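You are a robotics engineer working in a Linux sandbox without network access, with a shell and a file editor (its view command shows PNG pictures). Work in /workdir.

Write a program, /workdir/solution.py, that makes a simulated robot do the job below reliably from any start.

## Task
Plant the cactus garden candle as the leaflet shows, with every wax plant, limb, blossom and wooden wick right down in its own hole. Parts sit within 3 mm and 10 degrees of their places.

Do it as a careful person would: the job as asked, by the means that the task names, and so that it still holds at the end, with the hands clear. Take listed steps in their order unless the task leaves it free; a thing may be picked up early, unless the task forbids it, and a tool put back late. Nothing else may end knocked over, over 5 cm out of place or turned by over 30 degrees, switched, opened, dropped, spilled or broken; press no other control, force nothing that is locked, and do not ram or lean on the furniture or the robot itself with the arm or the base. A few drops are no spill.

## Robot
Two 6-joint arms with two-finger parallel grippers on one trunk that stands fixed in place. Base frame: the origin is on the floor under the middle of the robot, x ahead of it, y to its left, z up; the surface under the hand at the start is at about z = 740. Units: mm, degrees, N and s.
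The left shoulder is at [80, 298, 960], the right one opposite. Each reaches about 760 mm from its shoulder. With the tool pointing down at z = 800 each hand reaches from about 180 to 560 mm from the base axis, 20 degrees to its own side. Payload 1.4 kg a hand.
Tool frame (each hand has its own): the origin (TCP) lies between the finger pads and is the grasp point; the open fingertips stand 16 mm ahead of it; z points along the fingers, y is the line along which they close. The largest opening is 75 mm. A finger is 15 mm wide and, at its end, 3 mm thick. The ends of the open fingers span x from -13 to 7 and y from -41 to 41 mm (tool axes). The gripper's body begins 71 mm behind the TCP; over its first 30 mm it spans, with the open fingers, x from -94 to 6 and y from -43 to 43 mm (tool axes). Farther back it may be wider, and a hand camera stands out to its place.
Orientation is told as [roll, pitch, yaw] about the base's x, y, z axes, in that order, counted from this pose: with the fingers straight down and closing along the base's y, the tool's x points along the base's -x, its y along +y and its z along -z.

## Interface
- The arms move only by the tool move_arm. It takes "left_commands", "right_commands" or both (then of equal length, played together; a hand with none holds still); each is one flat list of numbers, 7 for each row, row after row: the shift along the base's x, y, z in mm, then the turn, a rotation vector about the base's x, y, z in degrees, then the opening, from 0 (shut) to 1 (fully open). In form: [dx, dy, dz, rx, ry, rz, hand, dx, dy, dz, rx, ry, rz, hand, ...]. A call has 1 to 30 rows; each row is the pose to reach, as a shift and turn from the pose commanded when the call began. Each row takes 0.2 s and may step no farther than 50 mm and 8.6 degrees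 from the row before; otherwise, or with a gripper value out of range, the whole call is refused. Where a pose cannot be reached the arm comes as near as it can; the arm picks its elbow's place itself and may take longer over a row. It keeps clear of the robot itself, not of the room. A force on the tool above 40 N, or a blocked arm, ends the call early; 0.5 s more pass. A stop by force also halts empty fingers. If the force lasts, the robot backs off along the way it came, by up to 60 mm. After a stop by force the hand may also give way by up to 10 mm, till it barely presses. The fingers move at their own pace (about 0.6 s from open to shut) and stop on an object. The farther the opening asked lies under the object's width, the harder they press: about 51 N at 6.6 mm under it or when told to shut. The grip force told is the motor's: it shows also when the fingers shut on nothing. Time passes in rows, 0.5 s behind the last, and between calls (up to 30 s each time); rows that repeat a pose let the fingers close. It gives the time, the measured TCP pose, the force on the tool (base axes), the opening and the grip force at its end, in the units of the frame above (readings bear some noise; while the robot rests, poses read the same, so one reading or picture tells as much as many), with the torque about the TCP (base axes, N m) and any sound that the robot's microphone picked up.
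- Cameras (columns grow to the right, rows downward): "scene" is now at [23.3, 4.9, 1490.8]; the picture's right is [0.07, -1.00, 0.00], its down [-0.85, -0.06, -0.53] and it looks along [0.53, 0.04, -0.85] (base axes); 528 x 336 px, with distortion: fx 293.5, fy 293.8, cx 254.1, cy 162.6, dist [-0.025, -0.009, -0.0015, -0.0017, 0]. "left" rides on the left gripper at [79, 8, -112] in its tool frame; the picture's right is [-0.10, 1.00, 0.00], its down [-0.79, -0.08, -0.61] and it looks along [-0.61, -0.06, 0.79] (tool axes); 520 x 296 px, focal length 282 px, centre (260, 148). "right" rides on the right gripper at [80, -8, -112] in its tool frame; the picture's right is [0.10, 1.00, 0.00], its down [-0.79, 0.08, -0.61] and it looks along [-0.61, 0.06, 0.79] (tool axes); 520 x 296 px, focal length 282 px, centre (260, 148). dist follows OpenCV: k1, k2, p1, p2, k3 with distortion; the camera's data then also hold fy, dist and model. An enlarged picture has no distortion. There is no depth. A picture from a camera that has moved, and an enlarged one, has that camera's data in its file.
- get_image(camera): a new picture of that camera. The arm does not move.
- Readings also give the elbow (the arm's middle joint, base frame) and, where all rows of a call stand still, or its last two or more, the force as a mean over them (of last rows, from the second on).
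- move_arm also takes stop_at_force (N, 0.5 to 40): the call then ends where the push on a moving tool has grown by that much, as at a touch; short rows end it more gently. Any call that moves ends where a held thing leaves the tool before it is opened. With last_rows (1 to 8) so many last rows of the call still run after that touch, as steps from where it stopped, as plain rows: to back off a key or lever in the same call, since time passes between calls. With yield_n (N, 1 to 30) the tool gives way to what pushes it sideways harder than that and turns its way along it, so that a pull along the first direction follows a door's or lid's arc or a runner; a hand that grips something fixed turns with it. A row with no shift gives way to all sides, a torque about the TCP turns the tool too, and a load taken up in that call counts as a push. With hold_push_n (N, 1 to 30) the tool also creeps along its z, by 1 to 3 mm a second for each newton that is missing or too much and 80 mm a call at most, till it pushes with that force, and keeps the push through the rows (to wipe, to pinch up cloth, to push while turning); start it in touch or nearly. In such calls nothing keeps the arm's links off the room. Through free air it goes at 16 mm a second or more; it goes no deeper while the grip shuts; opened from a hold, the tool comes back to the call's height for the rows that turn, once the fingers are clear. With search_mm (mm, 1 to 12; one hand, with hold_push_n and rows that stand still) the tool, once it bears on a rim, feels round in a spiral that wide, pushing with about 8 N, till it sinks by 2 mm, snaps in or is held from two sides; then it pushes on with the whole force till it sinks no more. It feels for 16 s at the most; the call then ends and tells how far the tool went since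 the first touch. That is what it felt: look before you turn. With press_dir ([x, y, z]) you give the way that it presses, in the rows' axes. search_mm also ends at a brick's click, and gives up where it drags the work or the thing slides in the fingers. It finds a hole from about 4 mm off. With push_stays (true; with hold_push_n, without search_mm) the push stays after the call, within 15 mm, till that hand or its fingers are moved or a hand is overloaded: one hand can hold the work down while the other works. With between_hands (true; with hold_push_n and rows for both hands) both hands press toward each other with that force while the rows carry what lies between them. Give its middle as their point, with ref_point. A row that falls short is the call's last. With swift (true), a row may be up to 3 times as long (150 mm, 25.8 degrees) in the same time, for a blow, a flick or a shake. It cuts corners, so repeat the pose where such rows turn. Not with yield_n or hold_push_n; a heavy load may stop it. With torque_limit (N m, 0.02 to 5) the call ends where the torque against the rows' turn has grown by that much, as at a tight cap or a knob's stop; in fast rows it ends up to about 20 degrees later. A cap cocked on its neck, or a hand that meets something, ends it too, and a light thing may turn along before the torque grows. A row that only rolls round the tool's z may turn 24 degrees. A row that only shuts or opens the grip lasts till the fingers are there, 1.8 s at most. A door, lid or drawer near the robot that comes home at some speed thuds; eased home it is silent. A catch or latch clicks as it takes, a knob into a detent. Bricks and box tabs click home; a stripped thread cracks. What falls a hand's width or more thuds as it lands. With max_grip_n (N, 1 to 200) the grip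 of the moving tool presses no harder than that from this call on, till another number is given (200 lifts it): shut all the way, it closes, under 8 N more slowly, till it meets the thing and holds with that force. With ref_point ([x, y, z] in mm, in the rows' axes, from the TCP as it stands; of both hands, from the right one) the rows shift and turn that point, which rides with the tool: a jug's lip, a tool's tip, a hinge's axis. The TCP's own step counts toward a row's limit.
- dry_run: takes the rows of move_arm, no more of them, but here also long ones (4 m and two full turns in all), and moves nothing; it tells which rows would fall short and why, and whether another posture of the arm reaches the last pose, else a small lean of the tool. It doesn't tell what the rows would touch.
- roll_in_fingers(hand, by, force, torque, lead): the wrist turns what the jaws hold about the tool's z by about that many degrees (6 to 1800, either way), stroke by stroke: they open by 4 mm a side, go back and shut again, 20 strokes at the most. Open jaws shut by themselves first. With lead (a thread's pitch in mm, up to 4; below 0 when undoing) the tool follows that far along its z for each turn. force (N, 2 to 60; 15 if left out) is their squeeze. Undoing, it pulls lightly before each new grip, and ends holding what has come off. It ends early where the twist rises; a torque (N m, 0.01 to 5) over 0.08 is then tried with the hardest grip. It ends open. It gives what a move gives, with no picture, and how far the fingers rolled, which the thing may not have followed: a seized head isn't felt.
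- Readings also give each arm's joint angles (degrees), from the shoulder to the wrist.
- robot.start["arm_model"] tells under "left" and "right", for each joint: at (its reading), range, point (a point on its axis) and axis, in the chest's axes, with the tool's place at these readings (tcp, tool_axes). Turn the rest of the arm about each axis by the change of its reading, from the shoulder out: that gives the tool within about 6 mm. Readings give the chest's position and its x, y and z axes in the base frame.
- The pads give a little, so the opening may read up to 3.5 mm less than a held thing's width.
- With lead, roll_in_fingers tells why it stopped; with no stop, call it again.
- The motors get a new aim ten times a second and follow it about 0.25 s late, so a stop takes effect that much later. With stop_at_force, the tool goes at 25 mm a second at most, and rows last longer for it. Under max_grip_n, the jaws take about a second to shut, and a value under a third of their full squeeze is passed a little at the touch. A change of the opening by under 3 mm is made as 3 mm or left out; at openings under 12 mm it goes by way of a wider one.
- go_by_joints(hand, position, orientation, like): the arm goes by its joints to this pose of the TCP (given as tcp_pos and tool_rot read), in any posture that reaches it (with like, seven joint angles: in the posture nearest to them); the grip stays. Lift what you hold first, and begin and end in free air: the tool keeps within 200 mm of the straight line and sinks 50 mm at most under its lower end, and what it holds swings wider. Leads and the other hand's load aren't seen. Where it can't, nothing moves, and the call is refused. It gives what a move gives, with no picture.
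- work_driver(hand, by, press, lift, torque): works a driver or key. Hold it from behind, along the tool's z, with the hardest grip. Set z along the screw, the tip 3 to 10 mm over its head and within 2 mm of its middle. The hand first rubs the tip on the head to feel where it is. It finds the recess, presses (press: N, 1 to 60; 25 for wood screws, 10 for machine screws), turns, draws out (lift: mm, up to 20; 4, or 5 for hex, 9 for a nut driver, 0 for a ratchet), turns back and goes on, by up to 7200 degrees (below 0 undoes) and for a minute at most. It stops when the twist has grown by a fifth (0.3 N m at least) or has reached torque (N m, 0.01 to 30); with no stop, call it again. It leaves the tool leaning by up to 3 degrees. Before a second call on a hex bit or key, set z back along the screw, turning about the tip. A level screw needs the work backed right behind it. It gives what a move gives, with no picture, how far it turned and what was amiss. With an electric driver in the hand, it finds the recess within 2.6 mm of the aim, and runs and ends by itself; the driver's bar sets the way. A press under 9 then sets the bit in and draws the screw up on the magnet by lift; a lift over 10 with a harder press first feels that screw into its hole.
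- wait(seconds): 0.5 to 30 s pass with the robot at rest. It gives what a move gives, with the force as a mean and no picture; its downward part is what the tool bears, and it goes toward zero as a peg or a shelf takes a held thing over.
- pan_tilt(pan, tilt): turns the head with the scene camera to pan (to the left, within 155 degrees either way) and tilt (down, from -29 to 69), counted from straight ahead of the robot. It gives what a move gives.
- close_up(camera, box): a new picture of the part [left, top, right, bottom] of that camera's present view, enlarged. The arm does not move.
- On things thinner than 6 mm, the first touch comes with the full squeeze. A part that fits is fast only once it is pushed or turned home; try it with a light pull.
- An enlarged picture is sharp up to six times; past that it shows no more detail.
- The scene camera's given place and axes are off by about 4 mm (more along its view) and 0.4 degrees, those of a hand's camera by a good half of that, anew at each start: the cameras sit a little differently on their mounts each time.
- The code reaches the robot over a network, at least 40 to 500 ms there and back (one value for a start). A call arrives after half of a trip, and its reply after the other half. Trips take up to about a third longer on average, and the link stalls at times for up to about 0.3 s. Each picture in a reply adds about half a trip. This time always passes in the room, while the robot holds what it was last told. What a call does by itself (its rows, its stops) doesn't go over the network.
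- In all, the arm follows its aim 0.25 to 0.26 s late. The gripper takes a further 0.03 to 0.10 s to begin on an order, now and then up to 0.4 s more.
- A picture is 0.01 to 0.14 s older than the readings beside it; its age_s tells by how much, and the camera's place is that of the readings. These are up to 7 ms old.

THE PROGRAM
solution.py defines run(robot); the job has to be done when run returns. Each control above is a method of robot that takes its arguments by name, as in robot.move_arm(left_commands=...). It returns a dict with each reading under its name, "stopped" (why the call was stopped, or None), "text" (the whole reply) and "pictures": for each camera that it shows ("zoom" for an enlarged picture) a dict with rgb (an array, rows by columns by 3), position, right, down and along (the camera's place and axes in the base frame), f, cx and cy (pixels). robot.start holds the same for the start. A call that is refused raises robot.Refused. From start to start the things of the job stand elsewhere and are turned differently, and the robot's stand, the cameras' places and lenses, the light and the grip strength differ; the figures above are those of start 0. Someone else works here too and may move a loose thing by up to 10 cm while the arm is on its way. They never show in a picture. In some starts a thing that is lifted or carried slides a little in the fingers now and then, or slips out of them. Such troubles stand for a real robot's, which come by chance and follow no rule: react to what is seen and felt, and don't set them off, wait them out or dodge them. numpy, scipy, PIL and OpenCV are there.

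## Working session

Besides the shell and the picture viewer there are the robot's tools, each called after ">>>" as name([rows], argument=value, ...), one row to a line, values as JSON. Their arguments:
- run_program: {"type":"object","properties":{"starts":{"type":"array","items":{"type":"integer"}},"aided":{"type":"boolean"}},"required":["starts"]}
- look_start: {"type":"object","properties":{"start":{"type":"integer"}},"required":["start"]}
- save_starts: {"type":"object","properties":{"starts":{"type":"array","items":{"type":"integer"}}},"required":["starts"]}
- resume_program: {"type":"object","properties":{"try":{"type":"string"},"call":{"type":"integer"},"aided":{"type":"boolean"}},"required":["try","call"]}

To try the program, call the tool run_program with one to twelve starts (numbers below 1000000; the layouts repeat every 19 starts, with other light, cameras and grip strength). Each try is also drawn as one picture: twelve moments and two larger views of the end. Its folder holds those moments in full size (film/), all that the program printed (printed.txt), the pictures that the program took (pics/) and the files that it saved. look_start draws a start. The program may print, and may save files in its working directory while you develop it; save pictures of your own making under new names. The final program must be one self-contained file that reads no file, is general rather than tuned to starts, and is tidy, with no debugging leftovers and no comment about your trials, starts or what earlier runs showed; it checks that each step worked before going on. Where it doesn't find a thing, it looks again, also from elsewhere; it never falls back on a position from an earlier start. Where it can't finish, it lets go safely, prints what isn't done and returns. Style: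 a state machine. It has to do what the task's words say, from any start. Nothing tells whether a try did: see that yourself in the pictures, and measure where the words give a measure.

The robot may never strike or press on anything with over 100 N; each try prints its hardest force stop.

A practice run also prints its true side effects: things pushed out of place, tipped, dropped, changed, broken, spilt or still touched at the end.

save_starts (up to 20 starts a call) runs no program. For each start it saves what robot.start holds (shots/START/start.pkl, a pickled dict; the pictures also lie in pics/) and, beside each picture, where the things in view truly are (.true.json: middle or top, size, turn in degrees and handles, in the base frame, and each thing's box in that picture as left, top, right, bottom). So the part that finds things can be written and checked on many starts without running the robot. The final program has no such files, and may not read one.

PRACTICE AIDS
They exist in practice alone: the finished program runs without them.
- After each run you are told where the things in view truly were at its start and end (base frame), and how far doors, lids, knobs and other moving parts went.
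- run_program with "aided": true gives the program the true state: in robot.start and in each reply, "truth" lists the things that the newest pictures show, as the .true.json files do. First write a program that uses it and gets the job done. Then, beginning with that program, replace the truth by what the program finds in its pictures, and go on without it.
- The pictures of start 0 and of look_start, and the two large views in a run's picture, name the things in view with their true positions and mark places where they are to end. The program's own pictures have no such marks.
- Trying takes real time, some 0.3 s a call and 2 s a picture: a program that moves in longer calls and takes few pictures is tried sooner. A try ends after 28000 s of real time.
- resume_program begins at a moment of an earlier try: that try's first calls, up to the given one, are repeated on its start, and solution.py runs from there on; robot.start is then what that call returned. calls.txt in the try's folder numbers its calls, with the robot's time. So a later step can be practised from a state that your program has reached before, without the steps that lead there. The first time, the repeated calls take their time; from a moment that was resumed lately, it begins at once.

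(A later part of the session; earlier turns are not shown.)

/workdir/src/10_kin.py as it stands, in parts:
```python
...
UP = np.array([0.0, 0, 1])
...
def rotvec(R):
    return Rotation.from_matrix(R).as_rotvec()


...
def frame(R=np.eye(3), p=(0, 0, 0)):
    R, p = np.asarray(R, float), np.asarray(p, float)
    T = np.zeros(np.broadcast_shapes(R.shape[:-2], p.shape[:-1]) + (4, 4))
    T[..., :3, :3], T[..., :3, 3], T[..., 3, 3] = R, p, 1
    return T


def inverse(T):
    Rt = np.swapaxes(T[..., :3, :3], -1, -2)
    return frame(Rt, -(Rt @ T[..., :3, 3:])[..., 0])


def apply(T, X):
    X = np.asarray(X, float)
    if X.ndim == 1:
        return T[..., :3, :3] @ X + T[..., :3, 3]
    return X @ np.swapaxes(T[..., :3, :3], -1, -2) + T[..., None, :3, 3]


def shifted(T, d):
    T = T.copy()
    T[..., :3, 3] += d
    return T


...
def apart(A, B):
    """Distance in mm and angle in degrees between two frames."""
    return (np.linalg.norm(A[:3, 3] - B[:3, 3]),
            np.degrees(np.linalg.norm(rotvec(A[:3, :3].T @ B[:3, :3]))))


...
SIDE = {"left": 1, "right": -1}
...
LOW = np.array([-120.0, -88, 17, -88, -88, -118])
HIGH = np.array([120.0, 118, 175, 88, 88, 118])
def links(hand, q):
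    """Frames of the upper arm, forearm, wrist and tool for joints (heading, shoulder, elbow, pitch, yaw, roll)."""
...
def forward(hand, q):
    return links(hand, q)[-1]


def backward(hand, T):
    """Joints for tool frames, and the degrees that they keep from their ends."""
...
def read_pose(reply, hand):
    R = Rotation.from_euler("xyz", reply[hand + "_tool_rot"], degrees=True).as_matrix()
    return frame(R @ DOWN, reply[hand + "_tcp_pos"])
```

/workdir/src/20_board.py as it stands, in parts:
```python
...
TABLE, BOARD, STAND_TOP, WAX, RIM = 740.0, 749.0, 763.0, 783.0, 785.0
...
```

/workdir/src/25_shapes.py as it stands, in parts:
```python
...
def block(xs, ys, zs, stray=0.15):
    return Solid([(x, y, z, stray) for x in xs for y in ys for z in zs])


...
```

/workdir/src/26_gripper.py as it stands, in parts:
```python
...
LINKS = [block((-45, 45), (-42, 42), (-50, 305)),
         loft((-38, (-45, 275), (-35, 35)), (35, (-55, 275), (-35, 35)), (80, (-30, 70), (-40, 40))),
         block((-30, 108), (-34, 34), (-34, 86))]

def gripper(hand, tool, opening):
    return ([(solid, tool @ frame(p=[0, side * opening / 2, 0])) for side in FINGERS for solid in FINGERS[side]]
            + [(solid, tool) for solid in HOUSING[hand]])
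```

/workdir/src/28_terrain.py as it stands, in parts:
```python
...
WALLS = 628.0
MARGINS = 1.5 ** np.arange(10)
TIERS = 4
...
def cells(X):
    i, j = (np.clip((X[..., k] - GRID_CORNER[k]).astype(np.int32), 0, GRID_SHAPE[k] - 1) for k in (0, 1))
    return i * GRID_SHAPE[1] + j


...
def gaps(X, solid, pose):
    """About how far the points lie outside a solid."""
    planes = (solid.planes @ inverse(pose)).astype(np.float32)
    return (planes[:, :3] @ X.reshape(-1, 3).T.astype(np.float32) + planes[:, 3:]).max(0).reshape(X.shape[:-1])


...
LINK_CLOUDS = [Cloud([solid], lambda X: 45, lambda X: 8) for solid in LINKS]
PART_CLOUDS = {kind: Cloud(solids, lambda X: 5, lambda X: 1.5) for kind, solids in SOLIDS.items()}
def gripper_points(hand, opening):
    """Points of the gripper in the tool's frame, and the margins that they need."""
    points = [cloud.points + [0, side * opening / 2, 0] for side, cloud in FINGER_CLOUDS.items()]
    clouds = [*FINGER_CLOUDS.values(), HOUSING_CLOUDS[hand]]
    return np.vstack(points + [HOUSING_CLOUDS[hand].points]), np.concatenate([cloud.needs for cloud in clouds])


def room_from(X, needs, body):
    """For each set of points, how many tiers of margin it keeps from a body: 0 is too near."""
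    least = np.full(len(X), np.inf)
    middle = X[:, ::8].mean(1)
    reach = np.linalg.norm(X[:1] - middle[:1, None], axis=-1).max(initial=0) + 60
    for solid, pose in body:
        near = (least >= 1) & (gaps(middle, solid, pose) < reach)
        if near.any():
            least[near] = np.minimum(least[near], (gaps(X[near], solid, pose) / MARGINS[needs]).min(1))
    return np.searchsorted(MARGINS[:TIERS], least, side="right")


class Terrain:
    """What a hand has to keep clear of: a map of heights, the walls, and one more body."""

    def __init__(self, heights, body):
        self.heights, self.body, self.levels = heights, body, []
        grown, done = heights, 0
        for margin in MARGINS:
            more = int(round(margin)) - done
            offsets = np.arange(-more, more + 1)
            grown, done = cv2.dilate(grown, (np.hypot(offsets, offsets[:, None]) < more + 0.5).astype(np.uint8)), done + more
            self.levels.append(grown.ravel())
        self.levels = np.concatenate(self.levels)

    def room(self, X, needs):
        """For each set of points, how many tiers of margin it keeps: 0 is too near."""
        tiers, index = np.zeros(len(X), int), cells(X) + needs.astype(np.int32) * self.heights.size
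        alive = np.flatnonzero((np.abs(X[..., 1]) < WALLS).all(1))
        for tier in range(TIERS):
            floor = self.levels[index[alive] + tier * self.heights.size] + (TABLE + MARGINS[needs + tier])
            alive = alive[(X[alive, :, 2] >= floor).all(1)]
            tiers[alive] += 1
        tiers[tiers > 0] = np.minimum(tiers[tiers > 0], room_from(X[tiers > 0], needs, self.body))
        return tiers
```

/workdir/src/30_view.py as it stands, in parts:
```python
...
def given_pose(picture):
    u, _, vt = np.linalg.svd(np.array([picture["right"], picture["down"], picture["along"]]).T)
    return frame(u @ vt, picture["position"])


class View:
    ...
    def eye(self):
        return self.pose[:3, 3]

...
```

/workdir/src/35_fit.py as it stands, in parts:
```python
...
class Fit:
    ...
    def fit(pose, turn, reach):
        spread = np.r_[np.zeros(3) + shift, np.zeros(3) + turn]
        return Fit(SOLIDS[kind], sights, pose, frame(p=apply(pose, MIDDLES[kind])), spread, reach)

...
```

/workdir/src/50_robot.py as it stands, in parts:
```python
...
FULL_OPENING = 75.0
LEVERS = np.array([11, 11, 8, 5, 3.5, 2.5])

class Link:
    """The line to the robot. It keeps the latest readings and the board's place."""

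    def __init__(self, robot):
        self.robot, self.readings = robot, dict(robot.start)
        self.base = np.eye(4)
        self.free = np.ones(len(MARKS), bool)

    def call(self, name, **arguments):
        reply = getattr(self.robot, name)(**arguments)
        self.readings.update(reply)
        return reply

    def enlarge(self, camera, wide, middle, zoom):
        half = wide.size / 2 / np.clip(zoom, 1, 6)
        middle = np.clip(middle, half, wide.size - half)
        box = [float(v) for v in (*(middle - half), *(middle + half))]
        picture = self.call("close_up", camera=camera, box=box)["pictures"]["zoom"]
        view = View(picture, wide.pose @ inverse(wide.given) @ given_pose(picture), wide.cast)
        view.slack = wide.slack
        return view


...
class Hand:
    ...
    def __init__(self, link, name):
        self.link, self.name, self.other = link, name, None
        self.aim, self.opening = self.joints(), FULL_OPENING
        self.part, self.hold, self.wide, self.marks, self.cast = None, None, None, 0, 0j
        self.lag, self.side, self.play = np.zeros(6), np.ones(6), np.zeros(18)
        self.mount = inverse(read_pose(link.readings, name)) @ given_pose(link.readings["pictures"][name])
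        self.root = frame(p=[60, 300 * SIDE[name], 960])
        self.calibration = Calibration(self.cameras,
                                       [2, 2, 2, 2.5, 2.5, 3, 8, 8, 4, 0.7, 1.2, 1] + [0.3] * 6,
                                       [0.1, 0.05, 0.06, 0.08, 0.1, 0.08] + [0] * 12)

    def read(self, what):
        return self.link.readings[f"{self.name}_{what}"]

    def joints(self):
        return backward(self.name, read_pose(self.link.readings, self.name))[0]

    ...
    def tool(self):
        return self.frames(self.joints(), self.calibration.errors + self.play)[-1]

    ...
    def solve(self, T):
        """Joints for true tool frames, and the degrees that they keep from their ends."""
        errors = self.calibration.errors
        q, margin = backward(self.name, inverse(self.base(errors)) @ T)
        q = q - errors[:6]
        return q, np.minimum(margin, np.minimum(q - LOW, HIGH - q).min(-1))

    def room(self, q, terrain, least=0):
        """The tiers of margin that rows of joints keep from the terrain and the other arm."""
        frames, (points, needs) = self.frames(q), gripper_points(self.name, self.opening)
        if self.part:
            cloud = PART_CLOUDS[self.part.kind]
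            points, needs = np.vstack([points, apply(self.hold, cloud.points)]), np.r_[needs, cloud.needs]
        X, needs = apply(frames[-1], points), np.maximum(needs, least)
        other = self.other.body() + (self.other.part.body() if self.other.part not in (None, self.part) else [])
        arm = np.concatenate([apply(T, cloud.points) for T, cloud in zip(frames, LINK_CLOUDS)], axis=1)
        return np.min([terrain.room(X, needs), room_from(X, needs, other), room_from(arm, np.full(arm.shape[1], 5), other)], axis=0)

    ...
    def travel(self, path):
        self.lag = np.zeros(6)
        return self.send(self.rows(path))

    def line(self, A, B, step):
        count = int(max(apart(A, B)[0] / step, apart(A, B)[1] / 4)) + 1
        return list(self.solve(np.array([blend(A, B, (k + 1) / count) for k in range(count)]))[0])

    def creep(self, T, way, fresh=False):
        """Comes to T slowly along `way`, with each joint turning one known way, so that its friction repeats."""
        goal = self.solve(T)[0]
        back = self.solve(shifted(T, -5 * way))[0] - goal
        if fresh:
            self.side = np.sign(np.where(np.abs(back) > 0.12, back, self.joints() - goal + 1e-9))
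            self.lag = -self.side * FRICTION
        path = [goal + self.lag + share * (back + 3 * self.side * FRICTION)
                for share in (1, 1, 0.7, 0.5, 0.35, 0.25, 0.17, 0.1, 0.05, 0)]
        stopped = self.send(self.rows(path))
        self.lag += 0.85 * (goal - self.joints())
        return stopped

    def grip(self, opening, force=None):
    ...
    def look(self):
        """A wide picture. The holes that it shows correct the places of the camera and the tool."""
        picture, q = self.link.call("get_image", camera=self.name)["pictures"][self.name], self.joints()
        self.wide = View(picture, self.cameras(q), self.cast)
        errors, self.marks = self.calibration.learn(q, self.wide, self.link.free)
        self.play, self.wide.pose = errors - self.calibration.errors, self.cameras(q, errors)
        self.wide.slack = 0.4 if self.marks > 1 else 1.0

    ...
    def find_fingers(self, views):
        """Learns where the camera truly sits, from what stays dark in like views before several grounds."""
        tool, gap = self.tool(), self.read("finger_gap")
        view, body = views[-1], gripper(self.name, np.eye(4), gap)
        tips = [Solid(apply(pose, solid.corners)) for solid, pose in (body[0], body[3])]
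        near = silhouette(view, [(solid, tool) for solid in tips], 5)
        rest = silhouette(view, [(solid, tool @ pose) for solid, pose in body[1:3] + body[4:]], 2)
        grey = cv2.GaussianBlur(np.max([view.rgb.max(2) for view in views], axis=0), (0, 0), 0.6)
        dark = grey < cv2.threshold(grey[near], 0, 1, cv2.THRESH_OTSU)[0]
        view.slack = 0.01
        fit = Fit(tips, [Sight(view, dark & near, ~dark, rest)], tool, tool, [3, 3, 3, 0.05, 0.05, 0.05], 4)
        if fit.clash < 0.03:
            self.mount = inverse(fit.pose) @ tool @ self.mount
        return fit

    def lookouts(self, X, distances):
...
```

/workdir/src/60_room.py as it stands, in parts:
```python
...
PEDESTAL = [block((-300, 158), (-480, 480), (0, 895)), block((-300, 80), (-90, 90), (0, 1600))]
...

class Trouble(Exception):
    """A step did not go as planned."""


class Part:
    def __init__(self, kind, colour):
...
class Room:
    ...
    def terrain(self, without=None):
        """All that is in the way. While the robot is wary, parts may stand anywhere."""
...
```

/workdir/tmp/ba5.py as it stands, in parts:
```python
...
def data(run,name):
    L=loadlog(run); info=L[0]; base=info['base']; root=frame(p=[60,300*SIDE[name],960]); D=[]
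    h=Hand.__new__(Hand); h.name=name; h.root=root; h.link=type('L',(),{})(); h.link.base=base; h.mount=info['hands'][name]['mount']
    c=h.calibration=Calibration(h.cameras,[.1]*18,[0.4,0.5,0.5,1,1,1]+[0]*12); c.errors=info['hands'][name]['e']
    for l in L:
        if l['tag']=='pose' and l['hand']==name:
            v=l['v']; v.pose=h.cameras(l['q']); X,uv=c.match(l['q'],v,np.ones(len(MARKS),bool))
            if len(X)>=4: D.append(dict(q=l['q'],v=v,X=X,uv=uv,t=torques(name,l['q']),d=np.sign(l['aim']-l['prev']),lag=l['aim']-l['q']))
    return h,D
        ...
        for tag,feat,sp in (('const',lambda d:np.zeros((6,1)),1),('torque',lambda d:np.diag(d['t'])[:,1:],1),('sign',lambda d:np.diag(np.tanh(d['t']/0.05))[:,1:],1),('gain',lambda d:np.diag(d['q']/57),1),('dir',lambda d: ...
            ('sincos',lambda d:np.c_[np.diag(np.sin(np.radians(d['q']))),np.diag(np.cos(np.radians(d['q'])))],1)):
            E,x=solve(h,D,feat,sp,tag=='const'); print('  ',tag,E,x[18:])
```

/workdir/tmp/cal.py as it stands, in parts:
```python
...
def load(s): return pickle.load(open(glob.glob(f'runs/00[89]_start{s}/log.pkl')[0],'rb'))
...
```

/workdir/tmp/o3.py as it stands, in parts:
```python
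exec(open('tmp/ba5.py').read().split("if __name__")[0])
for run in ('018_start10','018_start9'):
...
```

>>> run_program(starts=[10])

```text
start 10: the program ran to its end; ended at 101 s after 170 calls; force stops 0; side effects: none; picture: runs/021_start10/film.png
truly, at the start (base frame, mm): large barrel cactus middle [653.0, 180.0, 777.0], turned -90.0 degrees; tall cactus trunk middle [698.0, 252.0, 762.0], turned -52.0 degrees; small barrel cactus middle [662.0, 387.0, 758.0], turned 106.0 degrees; large cactus pad middle [653.0, -220.0, 785.0], turned 0.0 degrees; cactus arm middle [560.0, -409.0, 757.0], turned 180.0 degrees; cactus arm middle [513.0, -118.0, 769.0], turned 5.0 degrees; small cactus pad middle [558.0, 175.0, 774.0], turned -90.0 degrees; small cactus pad middle [558.0, 250.0, 774.0], turned -90.0 degrees; pink blossom middle [512.0, 323.0, 760.0], turned 10.0 degrees; yellow blossom middle [518.0, -256.0, 760.0], turned 58.0 degrees; orange blossom middle [558.0, -295.0, 765.0], turned -90.0 degrees; purple rosette middle [384.0, -182.0, 754.0], turned -155.0 degrees; green rosette middle [429.0, 216.0, 762.0], turned -56.0 degrees; red rosette middle [439.0, -33.0, 763.0], turned -4.0 degrees; blue rosette middle [589.0, 331.0, 762.0], turned -81.0 degrees; white rosette middle [400.0, -273.0, 762.0], turned 19.0 degrees
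truly, at the end (base frame, mm): large barrel cactus middle [653.0, 180.0, 777.0], turned -90.0 degrees; tall cactus trunk middle [698.0, 252.0, 762.0], turned -52.0 degrees; small barrel cactus middle [662.0, 387.0, 758.0], turned 106.0 degrees; large cactus pad middle [653.0, -220.0, 785.0], turned 0.0 degrees; cactus arm middle [560.0, -409.0, 757.0], turned 180.0 degrees; cactus arm middle [513.0, -118.0, 769.0], turned 5.0 degrees; small cactus pad middle [558.0, 175.0, 774.0], turned -90.0 degrees; small cactus pad middle [558.0, 250.0, 774.0], turned -90.0 degrees; pink blossom middle [512.0, 323.0, 760.0], turned 10.0 degrees; yellow blossom middle [518.0, -256.0, 760.0], turned 58.0 degrees; orange blossom middle [558.0, -295.0, 765.0], turned -90.0 degrees; purple rosette middle [384.0, -182.0, 754.0], turned -155.0 degrees; green rosette middle [429.0, 216.0, 762.0], turned -56.0 degrees; red rosette middle [439.0, -33.0, 763.0], turned -4.0 degrees; blue rosette middle [589.0, 331.0, 762.0], turned -81.0 degrees; white rosette middle [400.0, -273.0, 762.0], turned 19.0 degrees
move 5.8 [-23.61  32.9   52.34  71.38   7.79  56.3 ]
['stopped', 'text', 'taken'] {'position': array([ 463.6,  247.1, 1132.6]), 'right': array([0.91, 0.11, 0.41]), 'down': array([-0.18, -0.76,  0.62]), 'along': array([ 0.38, -0.64, -0.67]), 'f': 282.0, 'cx': 260.0, 'cy': 148.0, 'age_s': 0.033}
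   None 0.033 [-23.58  32.87  52.31  71.45   7.62  56.37]
   None 0.047 [-23.58  32.87  52.31  71.45   7.62  56.37]
   None 0.04 [-23.58  32.87  52.31  71.45   7.62  56.37]
   None 0.027 [-23.58  32.87  52.31  71.45   7.62  56.37]
   wait 10.1 [-23.65  32.91  52.21  71.44   7.73  56.23]
move 12.8 [ -5.23  61.18  27.27  73.84 -29.59  26.11]
['stopped', 'text', 'taken'] {'position': array([496.7, 287.3, 975.1]), 'right': array([ 0.69,  0.68, -0.25]), 'down': array([ 0.43, -0.1 ,  0.9 ]), 'along': array([ 0.59, -0.73, -0.36]), 'f': 282.0, 'cx': 260.0, 'cy': 148.0, 'age_s': 0.021}
   None 0.021 [ -5.08  61.42  27.43  74.71 -29.65  26.27]
   None 0.028 [ -5.12  61.33  27.14  74.69 -29.63  26.21]
   None 0.021 [ -5.12  61.4   26.99  74.76 -29.63  26.21]
   None 0.028 [ -5.12  61.39  27.01  74.75 -29.63  26.21]
   wait 17.1 [ -5.13  61.44  26.8   74.78 -29.67  26.19]
move 20.2 [-18.93 -25.01 123.74  56.93  21.81  47.79]
['stopped', 'text', 'taken'] {'position': array([ 215.9,  362.4, 1110.9]), 'right': array([0.78, 0.31, 0.54]), 'down': array([ 0.01, -0.87,  0.5 ]), 'along': array([ 0.62, -0.39, -0.68]), 'f': 282.0, 'cx': 260.0, 'cy': 148.0, 'age_s': 0.029}
   None 0.029 [-19.04 -25.   123.12  57.13  21.87  47.87]
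   None 0.026 [-19.05 -24.97 123.42  57.13  21.88  47.85]
   None 0.033 [-19.07 -24.99 123.51  57.14  21.89  47.84]
   None 0.043 [-19.07 -24.98 123.51  57.15  21.89  47.84]
   wait 24.6 [-19.13 -25.02 123.58  57.05  21.92  47.72]
```

```bash
cd /workdir && cat > tmp/dry.py <<'E'
exec(open('tmp/lib.py').read())
D=pickle.load(open('runs/021_start10/dry.pkl','rb')); ok=[]; bad=[]; why={}
for Q,t in D:
    m=re.search(r'\(row (\d+): ([^;)]*)',t)
    if m: k=int(m.group(1))-1; ok+=list(Q[:k]); bad.append((Q[k],m.group(2))); why[m.group(2)]=why.get(m.group(2),0)+1
    else: ok+=list(Q)
print(why,len(ok))
P,_=gripper_points('left',75)
def feats(q):
    F=np.array(links('left',q)); X=apply(F[3],P); W=apply(F[2],LINK_CLOUDS[2].points); A=np.concatenate([X,W],1); U=apply(F[0],LINK_CLOUDS[0].points)
    up=np.array([gaps(a,LINKS[0],T).min() for a,T in zip(A,F[0])]); fore=np.array([gaps(a,LINKS[1],T).min() for a,T in zip(X,F[1])])
    base=np.maximum(np.hypot(A[...,0]-60,A[...,1]-300),0)+np.maximum(A[...,2]-1000,0)
    return np.c_[up,fore,base.min(1),gaps(A,PEDESTAL[0],np.eye(4)).min(1),gaps(A,PEDESTAL[1],np.eye(4)).min(1),gaps(U,PEDESTAL[1],np.eye(4)).min(1),F[1][:,1,3],F[1][:,2,3]]
O=feats(np.array(ok)); print('ok min',O.min(0)); print('ok p1',np.percentile(O,1,axis=0))
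for (q,w),f in zip(bad,feats(np.array([b[0] for b in bad]))): print(q.round(),f.round(),w[-12:])
E
python3 tmp/dry.py
```

```text
{"the arm would meet the robot's body": 61, 'joint 6 at its end (1 is at the shoulder': 3, 'joint 4 at its end (1 is at the shoulder': 1} 3037
ok min [ -14.68  -28.57   40.57  -24.15  -44.83    7.29  151.22 1031.16]
ok p1 [ -11.59  -19.62   52.23    3.57   29.73   27.14  186.27 1072.47]
[ 23. -34. 132.  84.   8.  -6.] [ -10.   -9.   72.   52.  191.   98.  250. 1179.] robot's body
[ 23. -41. 132.  84.  -4.   4.] [ -13.   -5.   71.   58.  169.   87.  239. 1159.] robot's body
[-38.  14. 128.  68. -23.  86.] [  67.  -10.  116.  -29.   46.   92.  248. 1216.] robot's body
[ 17. -45. 133.  79.  -4.  -8.] [ -13.   -4.   71.   55.  159.  102.  250. 1146.] robot's body
[ 28. -16. 135.  67.   5.  -5.] [ -10.   -1.   68.    7.  218.  122.  275. 1213.] robot's body
[ 19. -43. 132.  80.   0.  -1.] [ -10.   -3.   80.   59.  172.   99.  249. 1154.] robot's body
[ 18. -45. 132.  84.  -3.  -1.] [ -14.   -4.   66.   64.  159.  101.  249. 1146.] robot's body
[ 24. -40. 133.  79.  -1.  -1.] [ -10.   -3.   72.   54.  179.   88.  241. 1164.] robot's body
[-38.   5. 157.  16.  26.  43.] [  46.   -6.  107.    3.   83.  120.  273. 1223.] robot's body
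[ 22. -40. 133.  85.  -1.  -5.] [ -13.   -3.   63.   57.  169.   91.  243. 1161.] robot's body
[  39.  -62.  136.  -43.   27. -110.] [ 136.  -11.  186.  270.  132.    8.  167. 1085.] the shoulder
[ 25. -46. 132.  81.  -1.  -0.] [ -10.   -3.   80.   63.  177.   73.  227. 1144.] robot's body
[  2. -50. 141.  73.  -5.  29.] [ -12.   -4.   59.   29.  126.  159.  293. 1130.] robot's body
[ 25. -44. 133.  83.  -1.  -0.] [ -13.   -3.   72.   59.  174.   78.  232. 1151.] robot's body
[-35.  14. 126.  65. -38.   9.] [  25.   -9.  110.  -21.   30.   97.  252. 1216.] robot's body
[-40.  21. 142.  -4. -59. -32.] [  84.  -13.  151.  -15.   40.   86.  225. 1206.] robot's body
[ 22. -46. 132.  83.  -3.   2.] [ -10.   -4.   75.   64.  168.   86.  237. 1142.] robot's body
[ 22. -37. 132.  85.   4.   3.] [ -19.   -2.   62.   55.  181.   97.  249. 1171.] robot's body
[ 20. -42. 132.  85.   0. -13.] [ -17.   -8.   57.   60.  164.   98.  247. 1156.] robot's body
[ 21. -30. 135.  63. -19.   0.] [  -6.   -9.   57.   39.  165.  109.  260. 1188.] robot's body
[  4.  -1. 151.  34.  -9. -55.] [  36.    6.   99.    0.   98.  166.  301. 1224.] robot's body
[ 20. -48. 133.  84.  -2.  -9.] [ -20.   -4.   57.   60.  160.   90.  240. 1138.] robot's body
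[ 24. -44. 133.  82.  -5.   1.] [ -12.   -5.   73.   57.  168.   81.  234. 1150.] robot's body
[ 17. -36. 136.  56.   4.  -7.] [  -1.   -4.   53.   46.  197.  112.  260. 1175.] robot's body
[ 21. -40. 132.  83.   1.   1.] [ -12.   -3.   72.   56.  174.   97.  248. 1163.] robot's body
[ 23. -45. 132.  82.  -8.   2.] [ -10.   -6.   74.   60.  163.   82.  234. 1147.] robot's body
[ 29. -60. 132. -39.  38. -96.] [ 146.   -2.  207.  287.  140.   45.  200. 1092.] the shoulder
[ 30. -51. 133.  80.  11. -10.] [ -11.  -10.   72.   64.  173.   52.  209. 1127.] robot's body
[ 19. -40. 133.  81.   1.   0.] [ -11.   -3.   79.   55.  174.  100.  250. 1162.] robot's body
[ 27. -39. 136.  66.   7. -15.] [ -13.   -1.   50.   40.  188.   79.  234. 1166.] robot's body
[ 25. -47. 131.  84.   5.   3.] [ -11.   -1.   64.   68.  185.   72.  226. 1140.] robot's body
[ 18. -41. 134.  76.   4. -11.] [ -12.   -5.   69.   50.  180.  103.  252. 1159.] robot's body
[ 19. -38. 132.  85.   1.  -6.] [ -11.   -4.   66.   58.  168.  103.  253. 1168.] robot's body
[-59.  33. 119.  64.  22.  88.] [ 123.   -6.  166.  -17.   65.   50.  161. 1182.] the shoulder
[-46.  19. 133.  45.  25. -82.] [ 109.   -4.  149.  -27.   27.   65.  224. 1210.] robot's body
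[-53.  15. 139.   1. -30.  81.] [ 116.   -4.  225.  -22.   55.   72.  230. 1215.] robot's body
[ 12. -41. 136.  66.  -3.   4.] [  -8.   -4.   42.   45.  169.  123.  267. 1159.] robot's body
[-56. -45. 168. -26. -26.  92.] [  21.    2.   87.   86.   20.  114.  439. 1146.] the shoulder
[ 23. -40. 133.  80.   2.   2.] [ -11.   -2.   75.   54.  184.   90.  242. 1162.] robot's body
[  1. -40. 139.  73.   4.  24.] [ -10.   -1.   63.   26.  143.  163.  297. 1162.] robot's body
[ 17. -49. 132.  81.  -0.  22.] [ -14.   -7.   60.   63.  173.  100.  247. 1134.] robot's body
[ 29. -47. 136.  64.  -1.  -6.] [ -11.   -4.   41.   56.  193.   60.  216. 1140.] robot's body
[ 27. -43. 131.  84.  -6.  -7.] [ -13.   -5.   62.   63.  168.   72.  227. 1153.] robot's body
[ 24. -34. 133.  82.   1.   5.] [ -12.   -3.   73.   49.  185.   94.  247. 1178.] robot's body
[ 26. -47. 132.  82.   1.  -3.] [ -11.   -2.   77.   63.  179.   70.  225. 1141.] robot's body
[ 19. -43. 132.  82.   3.  -2.] [ -11.   -3.   78.   58.  175.   99.  248. 1153.] robot's body
[ 25. -45. 132.  82.   0.   0.] [ -10.   -3.   78.   62.  179.   76.  230. 1147.] robot's body
[ 23. -41. 132.  81.   1.   1.] [ -11.   -3.   80.   57.  180.   87.  240. 1161.] robot's body
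[ 25. -42. 132.  81.  -4.  -2.] [ -11.   -4.   76.   57.  172.   81.  235. 1156.] robot's body
[ 27. -47. 129.  85.  -6. -11.] [  -6.   -5.   60.   76.  163.   67.  222. 1140.] robot's body
[-68.  25. 116.  53.  33.  -5.] [  76.   -3.  166.   -6.   39.   18.  178. 1199.] robot's body
[ 14. -26. 136.  60.  15.   3.] [  -1.   -2.   64.   29.  198.  132.  277. 1197.] robot's body
[ 22. -45. 133.  81.  -1.  -2.] [ -11.   -3.   79.   59.  173.   85.  237. 1148.] robot's body
[ 23. -47. 135.  76.  -0.   7.] [ -14.   -3.   66.   52.  182.   81.  233. 1142.] robot's body
[ 20. -44. 136.  68.  10. -13.] [ -13.   -1.   50.   48.  185.   94.  244. 1151.] robot's body
[ 29. -34. 130.  83.   8.  14.] [  -5.   -4.   69.   59.  211.   83.  239. 1180.] robot's body
[ 26. -39. 134.  75.   5. -11.] [ -13.   -4.   65.   45.  184.   81.  235. 1164.] robot's body
[ 25. -40. 132.  82.   4.  -2.] [ -10.   -4.   77.   57.  187.   81.  235. 1162.] robot's body
[ 24. -37. 132.  83.   6.  -2.] [ -11.   -5.   73.   54.  189.   91.  244. 1170.] robot's body
[-19.  19. 129.  65.  11. -51.] [  49.    3.   97.   -1.   80.  118.  266. 1210.] robot's body
[ 22. -41. 132.  82.   3.  -2.] [ -10.   -3.   79.   58.  178.   93.  244. 1161.] robot's body
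[ 25. -46. 132.  83.  -2.  -1.] [ -11.   -4.   69.   63.  172.   74.  228. 1142.] robot's body
[ 21. -41. 132.  81.   4.  -2.] [ -10.   -3.   79.   56.  180.   95.  246. 1159.] robot's body
[ 14. -43. 131.  85.  -6.   4.] [ -12.   -6.   68.   62.  153.  117.  262. 1153.] robot's body
[  8.   5. 141.  56. -30.  59.] [  30.  -12.  102.   -4.  132.  165.  306. 1223.] robot's body
```

```bash
cd /workdir && python3 - <<'E'
s=open('tmp/ba5.py').read()
s=s.replace("    for l in L:\n        if l['tag']=='pose' and l['hand']==name:\n            v=l['v'];","""    M=np.array([inverse(forward(name,l['q']))@l['v'].given for l in L if l['tag']=='pose' and l['hand']==name]); m0=frame(Rotation.from_matrix(M[:,:3,:3]).mean().as_matrix(),np.median(M[:,:3,3],0))
    for l in L:
        if l['tag']=='pose' and l['hand']==name:
            l['q']=backward(name,l['v'].given@inverse(m0))[0]
            if np.abs(l['q']-l['aim']).max()>25 and abs(l['q'][0]-42)<1: continue
            v=l['v'];""")
s=s.replace("('sincos',","('t+s',lambda d:np.c_[np.diag(d['t'])[:,1:],np.diag(np.tanh(d['t']/0.05))[:,1:]],1),('t+s+d',lambda d:np.c_[np.diag(d['t'])[:,1:],np.diag(np.tanh(d['t']/0.05))[:,1:],np.diag(d['d'])],1),('sincos',")
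s=s.replace("tag=='const'","tag=='t+s'")
open('tmp/ba5.py','w').write(s)
E
python3 tmp/ba5.py 018_start10 018_start9 | grep -v -e sincos -e gain
```

```text
018_start10 left 56
   const [0.85 1.54 2.37 6.15] [0.]
   torque [0.8  1.39 1.86 6.25] [0.06 0.02 0.6  1.5  0.64]
   sign [0.81 1.19 2.17 5.98] [-0.   -0.04  0.38  0.16  0.18]
   dir [0.81 1.35 2.07 5.75] [-0.08 -0.01 -0.01 -0.01 -0.05 -0.03]
      6.0 [ -5.  62.  28.  74. -30.  26.] [ 0.   10.47  4.44  0.32  0.14  0.02] [ 0.18  0.44 -0.12 -0.1  -0.38  0.16] 11
      3.0 [-45.  61.  30.  57. -16. -55.] [ 0.   10.71  4.75  0.62  0.12  0.04] [-0.3  -1.26  1.88 -0.9   0.05  0.01] 6
      2.0 [-24.  33.  53.  71.   8.  56.] [ 0.    8.24  4.51  0.48 -0.09 -0.03] [-0.11 -0.44  1.59 -0.75  0.43  0.  ] 12
      1.6 [-35.  56.  40.  47.  -6.   7.] [ 0.   10.56  4.87  0.66  0.02  0.  ] [-0.07  0.46 -0.82  0.53  0.42  0.25] 9
      1.5 [  1. -46. 148.  32.  -1.  79.] [ 0.    0.14  5.08  0.84 -0.04 -0.05] [-0.16 -0.61 -0.52  0.83  0.14  0.08] 6
      1.4 [  5.   3. 101.  71. -13. -21.] [0.   4.69 4.38 0.14 0.1  0.02] [-0.31 -0.42  0.77 -0.62  0.2  -0.67] 13
   t+s [0.75 1.14 1.69 6.03] [ 0.06 -0.04  0.54  0.49 -0.25 -0.03  0.06  0.28  0.17  0.1 ]
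   t+s+d [0.62 1.12 1.52 5.61] [ 0.05 -0.05  0.51  0.18 -0.18 -0.03  0.03  0.23  0.2   0.12 -0.07 -0.01 -0.01  0.   -0.03 -0.04]
018_start10 right 45
   const [1.12 1.59 1.93 3.12] [0.]
   torque [0.91 1.27 1.81 2.69] [0.05 0.12 0.36 1.55 0.37]
   sign [0.95 1.31 1.68 1.93] [0.16 0.11 0.19 0.2  0.08]
   dir [0.81 1.39 1.91 3.05] [-0.08 -0.03 -0.01 -0.03 -0.02 -0.06]
      2.2 [ 50.   2. 140.  44. -54.   6.] [ 0.    3.51  3.24 -0.07  0.27  0.05] [ 11.23  20.31 -17.42  16.86  -4.72  39.59] 4
      1.8 [  1. -24. 124.  46.  -4.  14.] [ 0.    2.11  4.86  0.62  0.01 -0.  ] [ 23.29   7.77  -3.92   5.56 -19.76  37.79] 12
      1.6 [ 37.  -8. 134.  18. -34. -52.] [0.   3.6  4.53 0.62 0.19 0.05] [ 11.51  12.75  -7.84  -4.59 -11.25  24.78] 11
      1.4 [ -1.  15. 116.   6.  54.  23.] [ 0.    6.18  4.39  0.64 -0.22 -0.05] [ 14.17   0.11   2.93  -8.66 -16.72  27.48] 10
      1.3 [-51. -14. 141.  45.  51. -15.] [ 0.    2.41  4.07  0.17 -0.25 -0.05] [ 23.07 -24.2   16.72 -15.2  -15.58  48.15] 4
      1.3 [  7.  -3. 118.  28.  19. -74.] [ 0.    4.47  4.88  0.72 -0.04  0.03] [ 13.86   2.9    3.57 -15.93 -11.82  30.  ] 9
   t+s [0.8  1.07 1.54 2.23] [0.05 0.05 0.39 0.52 0.28 0.13 0.1  0.13 0.2  0.01]
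   t+s+d [0.59 0.97 1.22 2.15] [ 0.04  0.01  0.39  0.51  0.2   0.07  0.07  0.2   0.16 -0.03 -0.08 -0.03 -0.01 -0.02 -0.02 -0.05]
018_start9 left 57
   const [1.09 1.91 3.63 5.34] [0.]
   torque [0.94 1.37 3.09 4.73] [ 0.07  0.16  0.6   1.78 -0.16]
   sign [1.05 1.77 2.67 4.98] [0.19 0.05 0.12 0.14 0.09]
   dir [0.99 1.8  3.94 5.44] [-0.06  0.02  0.01 -0.01 -0.04 -0.03]
      4.8 [-19. -45. 133.  58.  22.  48.] [ 0.   -0.1   4.71  0.62 -0.14 -0.04] [-10.67   1.03  -1.63   6.54  -1.15  -8.43] 10
      3.8 [-55.  53.  28.  81.  -9. -40.] [0.   9.77 4.29 0.39 0.09 0.02] [  0.38 -18.09  47.47 -45.45  -3.08 -22.99] 11
      2.1 [-36.  29.  62.  85.  -2. -33.] [0.   7.58 4.24 0.11 0.05 0.  ] [  5.92 -18.72  31.22 -21.8   -4.15 -18.17] 15
      2.1 [-38.  33.  57.  85.   2. -34.] [0.   7.98 4.25 0.13 0.03 0.  ] [-13.05   5.71  11.99 -31.38  25.67 -28.57] 15
      2.0 [ 32. -73. 150.  54. -21.  98.] [ 0.   -1.86  4.69  0.89  0.04 -0.05] [-26.44  -3.19  -2.73   8.43  17.03 -15.02] 5
      1.9 [  7. -48. 135.  59.  -1.  -1.] [ 0.   -0.37  4.69  0.62  0.01  0.  ] [  9.67 -13.24  16.7  -12.28 -20.38 -14.43] 11
   t+s [0.8  1.34 2.11 4.75] [ 0.06  0.15  0.65  1.35  0.27  0.2  -0.07  0.03  0.1  -0.04]
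   t+s+d [0.7  1.2  2.11 5.26] [ 0.05  0.18  0.56  1.4   0.1   0.25 -0.12  0.04  0.08  0.02 -0.06 -0.02 -0.01 -0.02 -0.02 -0.06]
018_start9 right 49
   const [0.65 1.05 2.02 5.12] [0.]
   torque [0.61 0.87 1.56 3.97] [0.06 0.05 0.5  1.35 0.81]
   sign [0.64 0.87 1.27 1.76] [0.29 0.06 0.18 0.11 0.19]
   dir [0.55 1.02 1.87 4.48] [-0.06 -0.01 -0.03  0.01 -0.01 -0.03]
      1.5 [ 31.   7. 101.  68. -30.  21.] [0.   5.11 4.33 0.1  0.15 0.03] [ 6.58 -9.07  6.85  1.01 -0.49 20.98] 13
      1.3 [ 15. -61. 153.  50. -24. -72.] [ 0.   -1.15  4.85  0.7   0.15  0.05] [16.94 -3.68 -5.29 15.41 -5.24 30.93] 9
      1.1 [ 31.  65.  18.  81.  13. -65.] [ 0.   10.55  4.33  0.35 -0.02  0.01] [ 38.51 -20.85  36.38  -5.73 -54.44 108.61] 5
      1.1 [-18.  -1. 134.  24.  46.   9.] [ 0.    3.99  4.13  0.42 -0.23 -0.05] [ -3.11 -14.14  14.86  -5.51   1.87  18.38] 7
      1.0 [-33.  22.  90.  73.  15. -84.] [ 0.    6.76  4.18 -0.01 -0.03 -0.01] [-2.64 -5.13  6.94  0.69  3.67 12.99] 5
      0.9 [-15.  -6. 126.  36.  36. -90.] [ 0.    3.85  4.62  0.53 -0.13  0.03] [-0.13  0.28 -0.09 -0.06  0.19 -0.42] 8
   t+s [0.51 0.84 1.1  1.47] [0.05 0.02 0.51 0.8  0.   0.29 0.06 0.11 0.1  0.08]
   t+s+d [0.44 0.59 0.94 0.98] [ 0.04  0.02  0.46  0.46  0.07  0.29  0.04  0.11  0.14  0.04 -0.06 -0.01 -0.01 -0.   -0.01 -0.04]
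```

```bash
cd /workdir
python3 - <<'E'
s=open('src/28_terrain.py').read()
a=s.index('def room_from(')
s=s[:a]+'''def room_from(X, needs, body):
    """For each set of points, how many tiers of margin it keeps from a body: 0 is too near."""
    least, margins = np.full(len(X), np.inf), np.broadcast_to(MARGINS[needs], X.shape[:2])
    middle = X[:, ::8].mean(1)
    reach = np.linalg.norm(X[:1] - middle[:1, None], axis=-1).max(initial=0) + 60
    for solid, pose in body:
        near = (least >= 1) & (gaps(middle, solid, pose) < reach)
        if near.any():
            least[near] = np.minimum(least[near], (gaps(X[near], solid, pose) / margins[near]).min(1))
    return np.searchsorted(MARGINS[:TIERS], least, side="right")


class Terrain:
    """What a hand has to keep clear of: a map of heights, the walls, and one more body."""

    def __init__(self, heights, body):
        self.heights, self.body, self.levels = heights, body, []
        grown, done = heights, 0
        for margin in MARGINS:
            more = int(round(margin)) - done
            offsets = np.arange(-more, more + 1)
            grown, done = cv2.dilate(grown, (np.hypot(offsets, offsets[:, None]) < more + 0.5).astype(np.uint8)), done + more
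            self.levels.append(grown.ravel())
        self.levels = np.concatenate(self.levels)

    def room(self, X, needs):
        """For each set of points, how many tiers of margin it keeps: 0 is too near."""
        needs = np.broadcast_to(needs, X.shape[:2])
        tiers, index = np.zeros(len(X), int), cells(X) + needs.astype(np.int32) * self.heights.size
        alive = np.flatnonzero((np.abs(X[..., 1]) < WALLS).all(1))
        for tier in range(TIERS):
            floor = self.levels[index[alive] + tier * self.heights.size] + (TABLE + MARGINS[needs[alive] + tier])
            alive = alive[(X[alive, :, 2] >= floor).all(1)]
            tiers[alive] += 1
        clear = tiers > 0
        tiers[clear] = np.minimum(tiers[clear], room_from(X[clear], needs[clear], self.body))
        return tiers
'''
open('src/28_terrain.py','w').write(s)

s=open('src/50_robot.py').read()
s=s.replace('''        self.robot, self.readings = robot, dict(robot.start)
''','''        self.robot, self.readings = robot, dict(robot.start)
        self.tools = {hand: read_pose(self.readings, hand) for hand in SIDE}
''')
s=s.replace('''        self.readings.update(reply)
''','''        self.readings.update(reply)
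        self.tools.update({hand: read_pose(reply, hand) for hand in SIDE if hand + "_tcp_pos" in reply})
''')
s=s.replace('''        self.mount = inverse(read_pose(link.readings, name)) @ given_pose(link.readings["pictures"][name])''',
'''        self.mount = self.given_mount = inverse(link.tools[name]) @ given_pose(link.readings["pictures"][name])''')
s=s.replace("[0.1, 0.05, 0.06, 0.08, 0.1, 0.08] + [0] * 12","[0.12, 0.08, 0.1, 0.18, 0.18, 0.12] + [0] * 12")
s=s.replace("backward(self.name, read_pose(self.link.readings, self.name))[0]","backward(self.name, self.link.tools[self.name])[0]")
a=s.index('    def room('); b=s.index('    def line(')
s=s[:a]+'''    def room(self, q, terrain, least=0, opening=None, body=None):
        """The tiers of margin that rows of joints keep from the terrain, the arm itself, and a body.

        Left to itself, it takes the gripper as it is, with its load, and the other arm for the body.
        """
        frames, (points, needs) = self.frames(q), gripper_points(self.name, self.opening if opening is None else opening)
        if opening is None and self.part:
            cloud = PART_CLOUDS[self.part.kind]
            points, needs = np.vstack([points, apply(self.hold, cloud.points)]), np.r_[needs, cloud.needs]
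        if body is None:
            body = self.other.body() + (self.other.part.body() if self.other.part not in (None, self.part) else [])
        X, needs = apply(frames[-1], points), np.maximum(needs, np.reshape(least, (-1, 1))) + np.zeros((len(q), 1), int)
        tiers = terrain.room(X, needs)
        clear = tiers > 0
        frames, X, needs = frames[:, clear], X[clear], needs[clear]
        upper, *lower = [apply(T, cloud.points) for T, cloud in zip(frames, LINK_CLOUDS)]
        lower = np.concatenate(lower, axis=1)
        itself = np.minimum(room_from(apply(inverse(frames[0]), X), 5, [(LINKS[0], np.eye(4))]),
                            room_from(X, 5, [(SHOULDER, self.link.base @ self.root)]))
        itself[(np.abs(upper[..., 1]) > WALLS).any(1)] = 0
        tiers[clear] = np.min([tiers[clear], 2 * itself, terrain.room(lower, np.array(5)), room_from(X, needs, body),
                               room_from(np.concatenate([upper, lower], axis=1), 5, body)], axis=0)
        return tiers

    def route(self, goal, terrain):
        """A short and clear path of joints to the goal that the robot accepts, or None."""
        def cost(path):
            legs = list(zip([self.aim] + path, path))
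            lengths = [np.linalg.norm((b - a) * LEVERS) for a, b in legs]
            q = np.vstack([np.linspace(a, b, int(length / 8) + 2) for (a, b), length in zip(legs, lengths)])
            tools = self.frames(q)[-1]
            from_ends = cdist(tools[:, :3, 3], ends[:, :3, 3])
            tiers = self.room(q, terrain, (from_ends.min(1) / 7).astype(int).clip(0, 4))
            if (tiers[from_ends[:, 0] > 20] == 0).any() or tiers[-1] == 0:
                return np.inf
            return sum(lengths) + np.array([400, 80, 30, 6, 0])[tiers].sum() + 0.3 * (835 - tools[:, 2, 3]).clip(0).sum()

        ends = self.frames(np.array([self.aim, goal]))[-1]
        paths = [[goal]]
        for way in (25 * UP, 55 * UP, 100 * UP, -40 * ends[:, :3, 2], 30 * UP - 80 * ends[:, :3, 2]):
            (first, last), margins = self.solve(shifted(ends, way))
            first, last = [first] * int(margins[0] > 2), [last] * int(margins[1] > 2)
            paths += [first + last + [goal], first + [goal], last + [goal]]
        costs, chance, refusals = list(map(cost, paths)), np.random.default_rng(0), 0
        for spread in np.linspace(8, 45, 150):
            best = np.argmin(costs)
            if costs[best] < np.inf:
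                if self.accepts(self.rows(paths[best])):
                    return paths[best]
                costs[best], refusals = np.inf, refusals + 1
            if refusals > 6 or self.room(goal[None], terrain)[0] == 0:
                break
            via = np.clip((self.aim + goal) / 2 + [0, -15, 0, 0, 0, 0] + spread * chance.normal(size=6), LOW + 8, HIGH - 8)
            first, last = (paths[2 + 3 * chance.integers(5) + k][:-1] for k in (0, 1))
            paths.append([*first, via, *last, goal])
            costs.append(cost(paths[-1]))
        return None

    def commands(self, rows):
        origin, numbers = forward(self.name, self.aim), []
        for T in forward(self.name, np.array(rows)):
            turn = np.degrees(rotvec(T[:3, :3] @ origin[:3, :3].T))
            numbers += [*(T[:3, 3] - origin[:3, 3]), *turn, self.opening / FULL_OPENING]
        return {self.name + "_commands": [float(v) for v in numbers]}

    def accepts(self, rows):
        try:
            reply = self.link.call("dry_run", **self.commands(rows[::-(len(rows) // 30 + 1)][:30][::-1]))
        except self.link.robot.Refused:
            return False
        return "fall short" not in reply["text"]

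    def send(self, rows, **options):
        """Plays rows of joints; raises Trouble if the arm does not get through them."""
        self.play, self.wide = np.zeros(18), None
        for start in range(0, len(rows), 30):
            reply = self.link.call("move_arm", **self.commands(rows[start:start + 30]), **options)
            self.aim = rows[start:start + 30][-1]
            if self.part:
                self.part.pose = self.tool() @ self.hold
            if reply["stopped"] or "out of reach" in reply["text"]:
                self.aim, self.lag = self.joints(), np.zeros(6)
                raise Trouble(f"the {self.name} arm did not get through: {reply['stopped'] or 'out of reach'}")

    def rows(self, path, step=44.0):
        """Divides a path of joints into rows that the robot accepts."""
        rows = [self.aim]
        for goal in path:
            count = 1
            while True:
                piece = np.linspace(rows[-1], goal, count + 1)
                frames = forward(self.name, piece)
                if all(d < step and a < 8 for d, a in map(apart, frames, frames[1:])):
                    break
                count += 1 + count // 6
            rows += list(piece[1:])
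        return rows[1:]

    def travel(self, path):
        """Follows a path at speed, and eases into its corners and its end."""
        eased = []
        for start, goal in zip([self.aim] + path, path):
            length = max(np.linalg.norm((goal - start) * LEVERS), 1)
            eased += [goal + (start - goal) * rest / length for rest in (24, 7, 0) if rest < length]
        self.lag = np.zeros(6)
        self.send(self.rows(eased))

'''+s[b:]
s=s.replace('''        stopped = self.send(self.rows(path))
        self.lag += 0.85 * (goal - self.joints())
        return stopped
''','''        self.send(self.rows(path))
        self.lag += 0.85 * (goal - self.joints())
''')
s=s.replace('''        picture, q = self.link.call("get_image", camera=self.name)["pictures"][self.name], self.joints()
        self.wide''','''        for _ in range(4):
            picture, before = self.link.call("get_image", camera=self.name)["pictures"][self.name], self.link.tools[self.name]
            self.link.tools[self.name] = given_pose(picture) @ inverse(self.given_mount)
            if apart(before, self.link.tools[self.name])[0] < 1:
                break
        q = self.joints()
        self.wide''')
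s=s.replace("self.wide.slack = 0.4 if self.marks > 1 else 1.0","self.wide.slack = 0.4 if self.marks > 1 else 2.0")
s=s.replace('''            self.mount = inverse(fit.pose) @ tool @ self.mount
        return fit
''','''            self.mount = inverse(fit.pose) @ tool @ self.mount
''')
s=s.replace('''class Link:''','''class Trouble(Exception):
    """A step did not go as planned."""


class Link:''')
open('src/50_robot.py','w').write(s)
s=open('src/26_gripper.py').read()
s=s.replace('''

def gripper(''','''SHOULDER = block((-58, 58), (-58, 58), (-80, 45))


def gripper(''',1)
open('src/26_gripper.py','w').write(s)
E
cat > tmp/pk.py <<'E'
exec(open('tmp/lib.py').read())
P,_=gripper_points('left',75)
for q in ([25,-45,130,85,0,0],[25,-45,118,80,0,0],[25,-45,120,70,0,0],[25,-50,120,72,0,0],[22,-50,118,75,0,0],[25,-40,115,75,0,0]):
    F=np.array(links('left',np.array(q,float))); X=apply(F[3],P)
    print(q,F[3][:3,3],gaps(X,LINKS[0],F[0]).min().round(),gaps(X,SHOULDER,frame(p=[60,300,960])).min().round(),X[:,1].max().round(),X[:,2].min().round())
E
python3 tmp/pk.py
```

```text
[25, -45, 130, 85, 0, 0] [123.92 329.81 983.5 ] -7.0 3.0 421.0 967.0
[25, -45, 118, 80, 0, 0] [ 168.7   350.69 1041.58] 25.0 30.0 432.0 1025.0
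[25, -45, 120, 70, 0, 0] [ 201.58  366.02 1045.94] 33.0 54.0 441.0 1030.0
[25, -50, 120, 72, 0, 0] [ 187.53  359.47 1053.4 ] 30.0 46.0 433.0 1037.0
[22, -50, 118, 75, 0, 0] [ 182.3   349.41 1058.69] 31.0 46.0 423.0 1043.0
[25, -40, 115, 75, 0, 0] [ 199.07  364.85 1053.48] 38.0 55.0 444.0 1037.0
```

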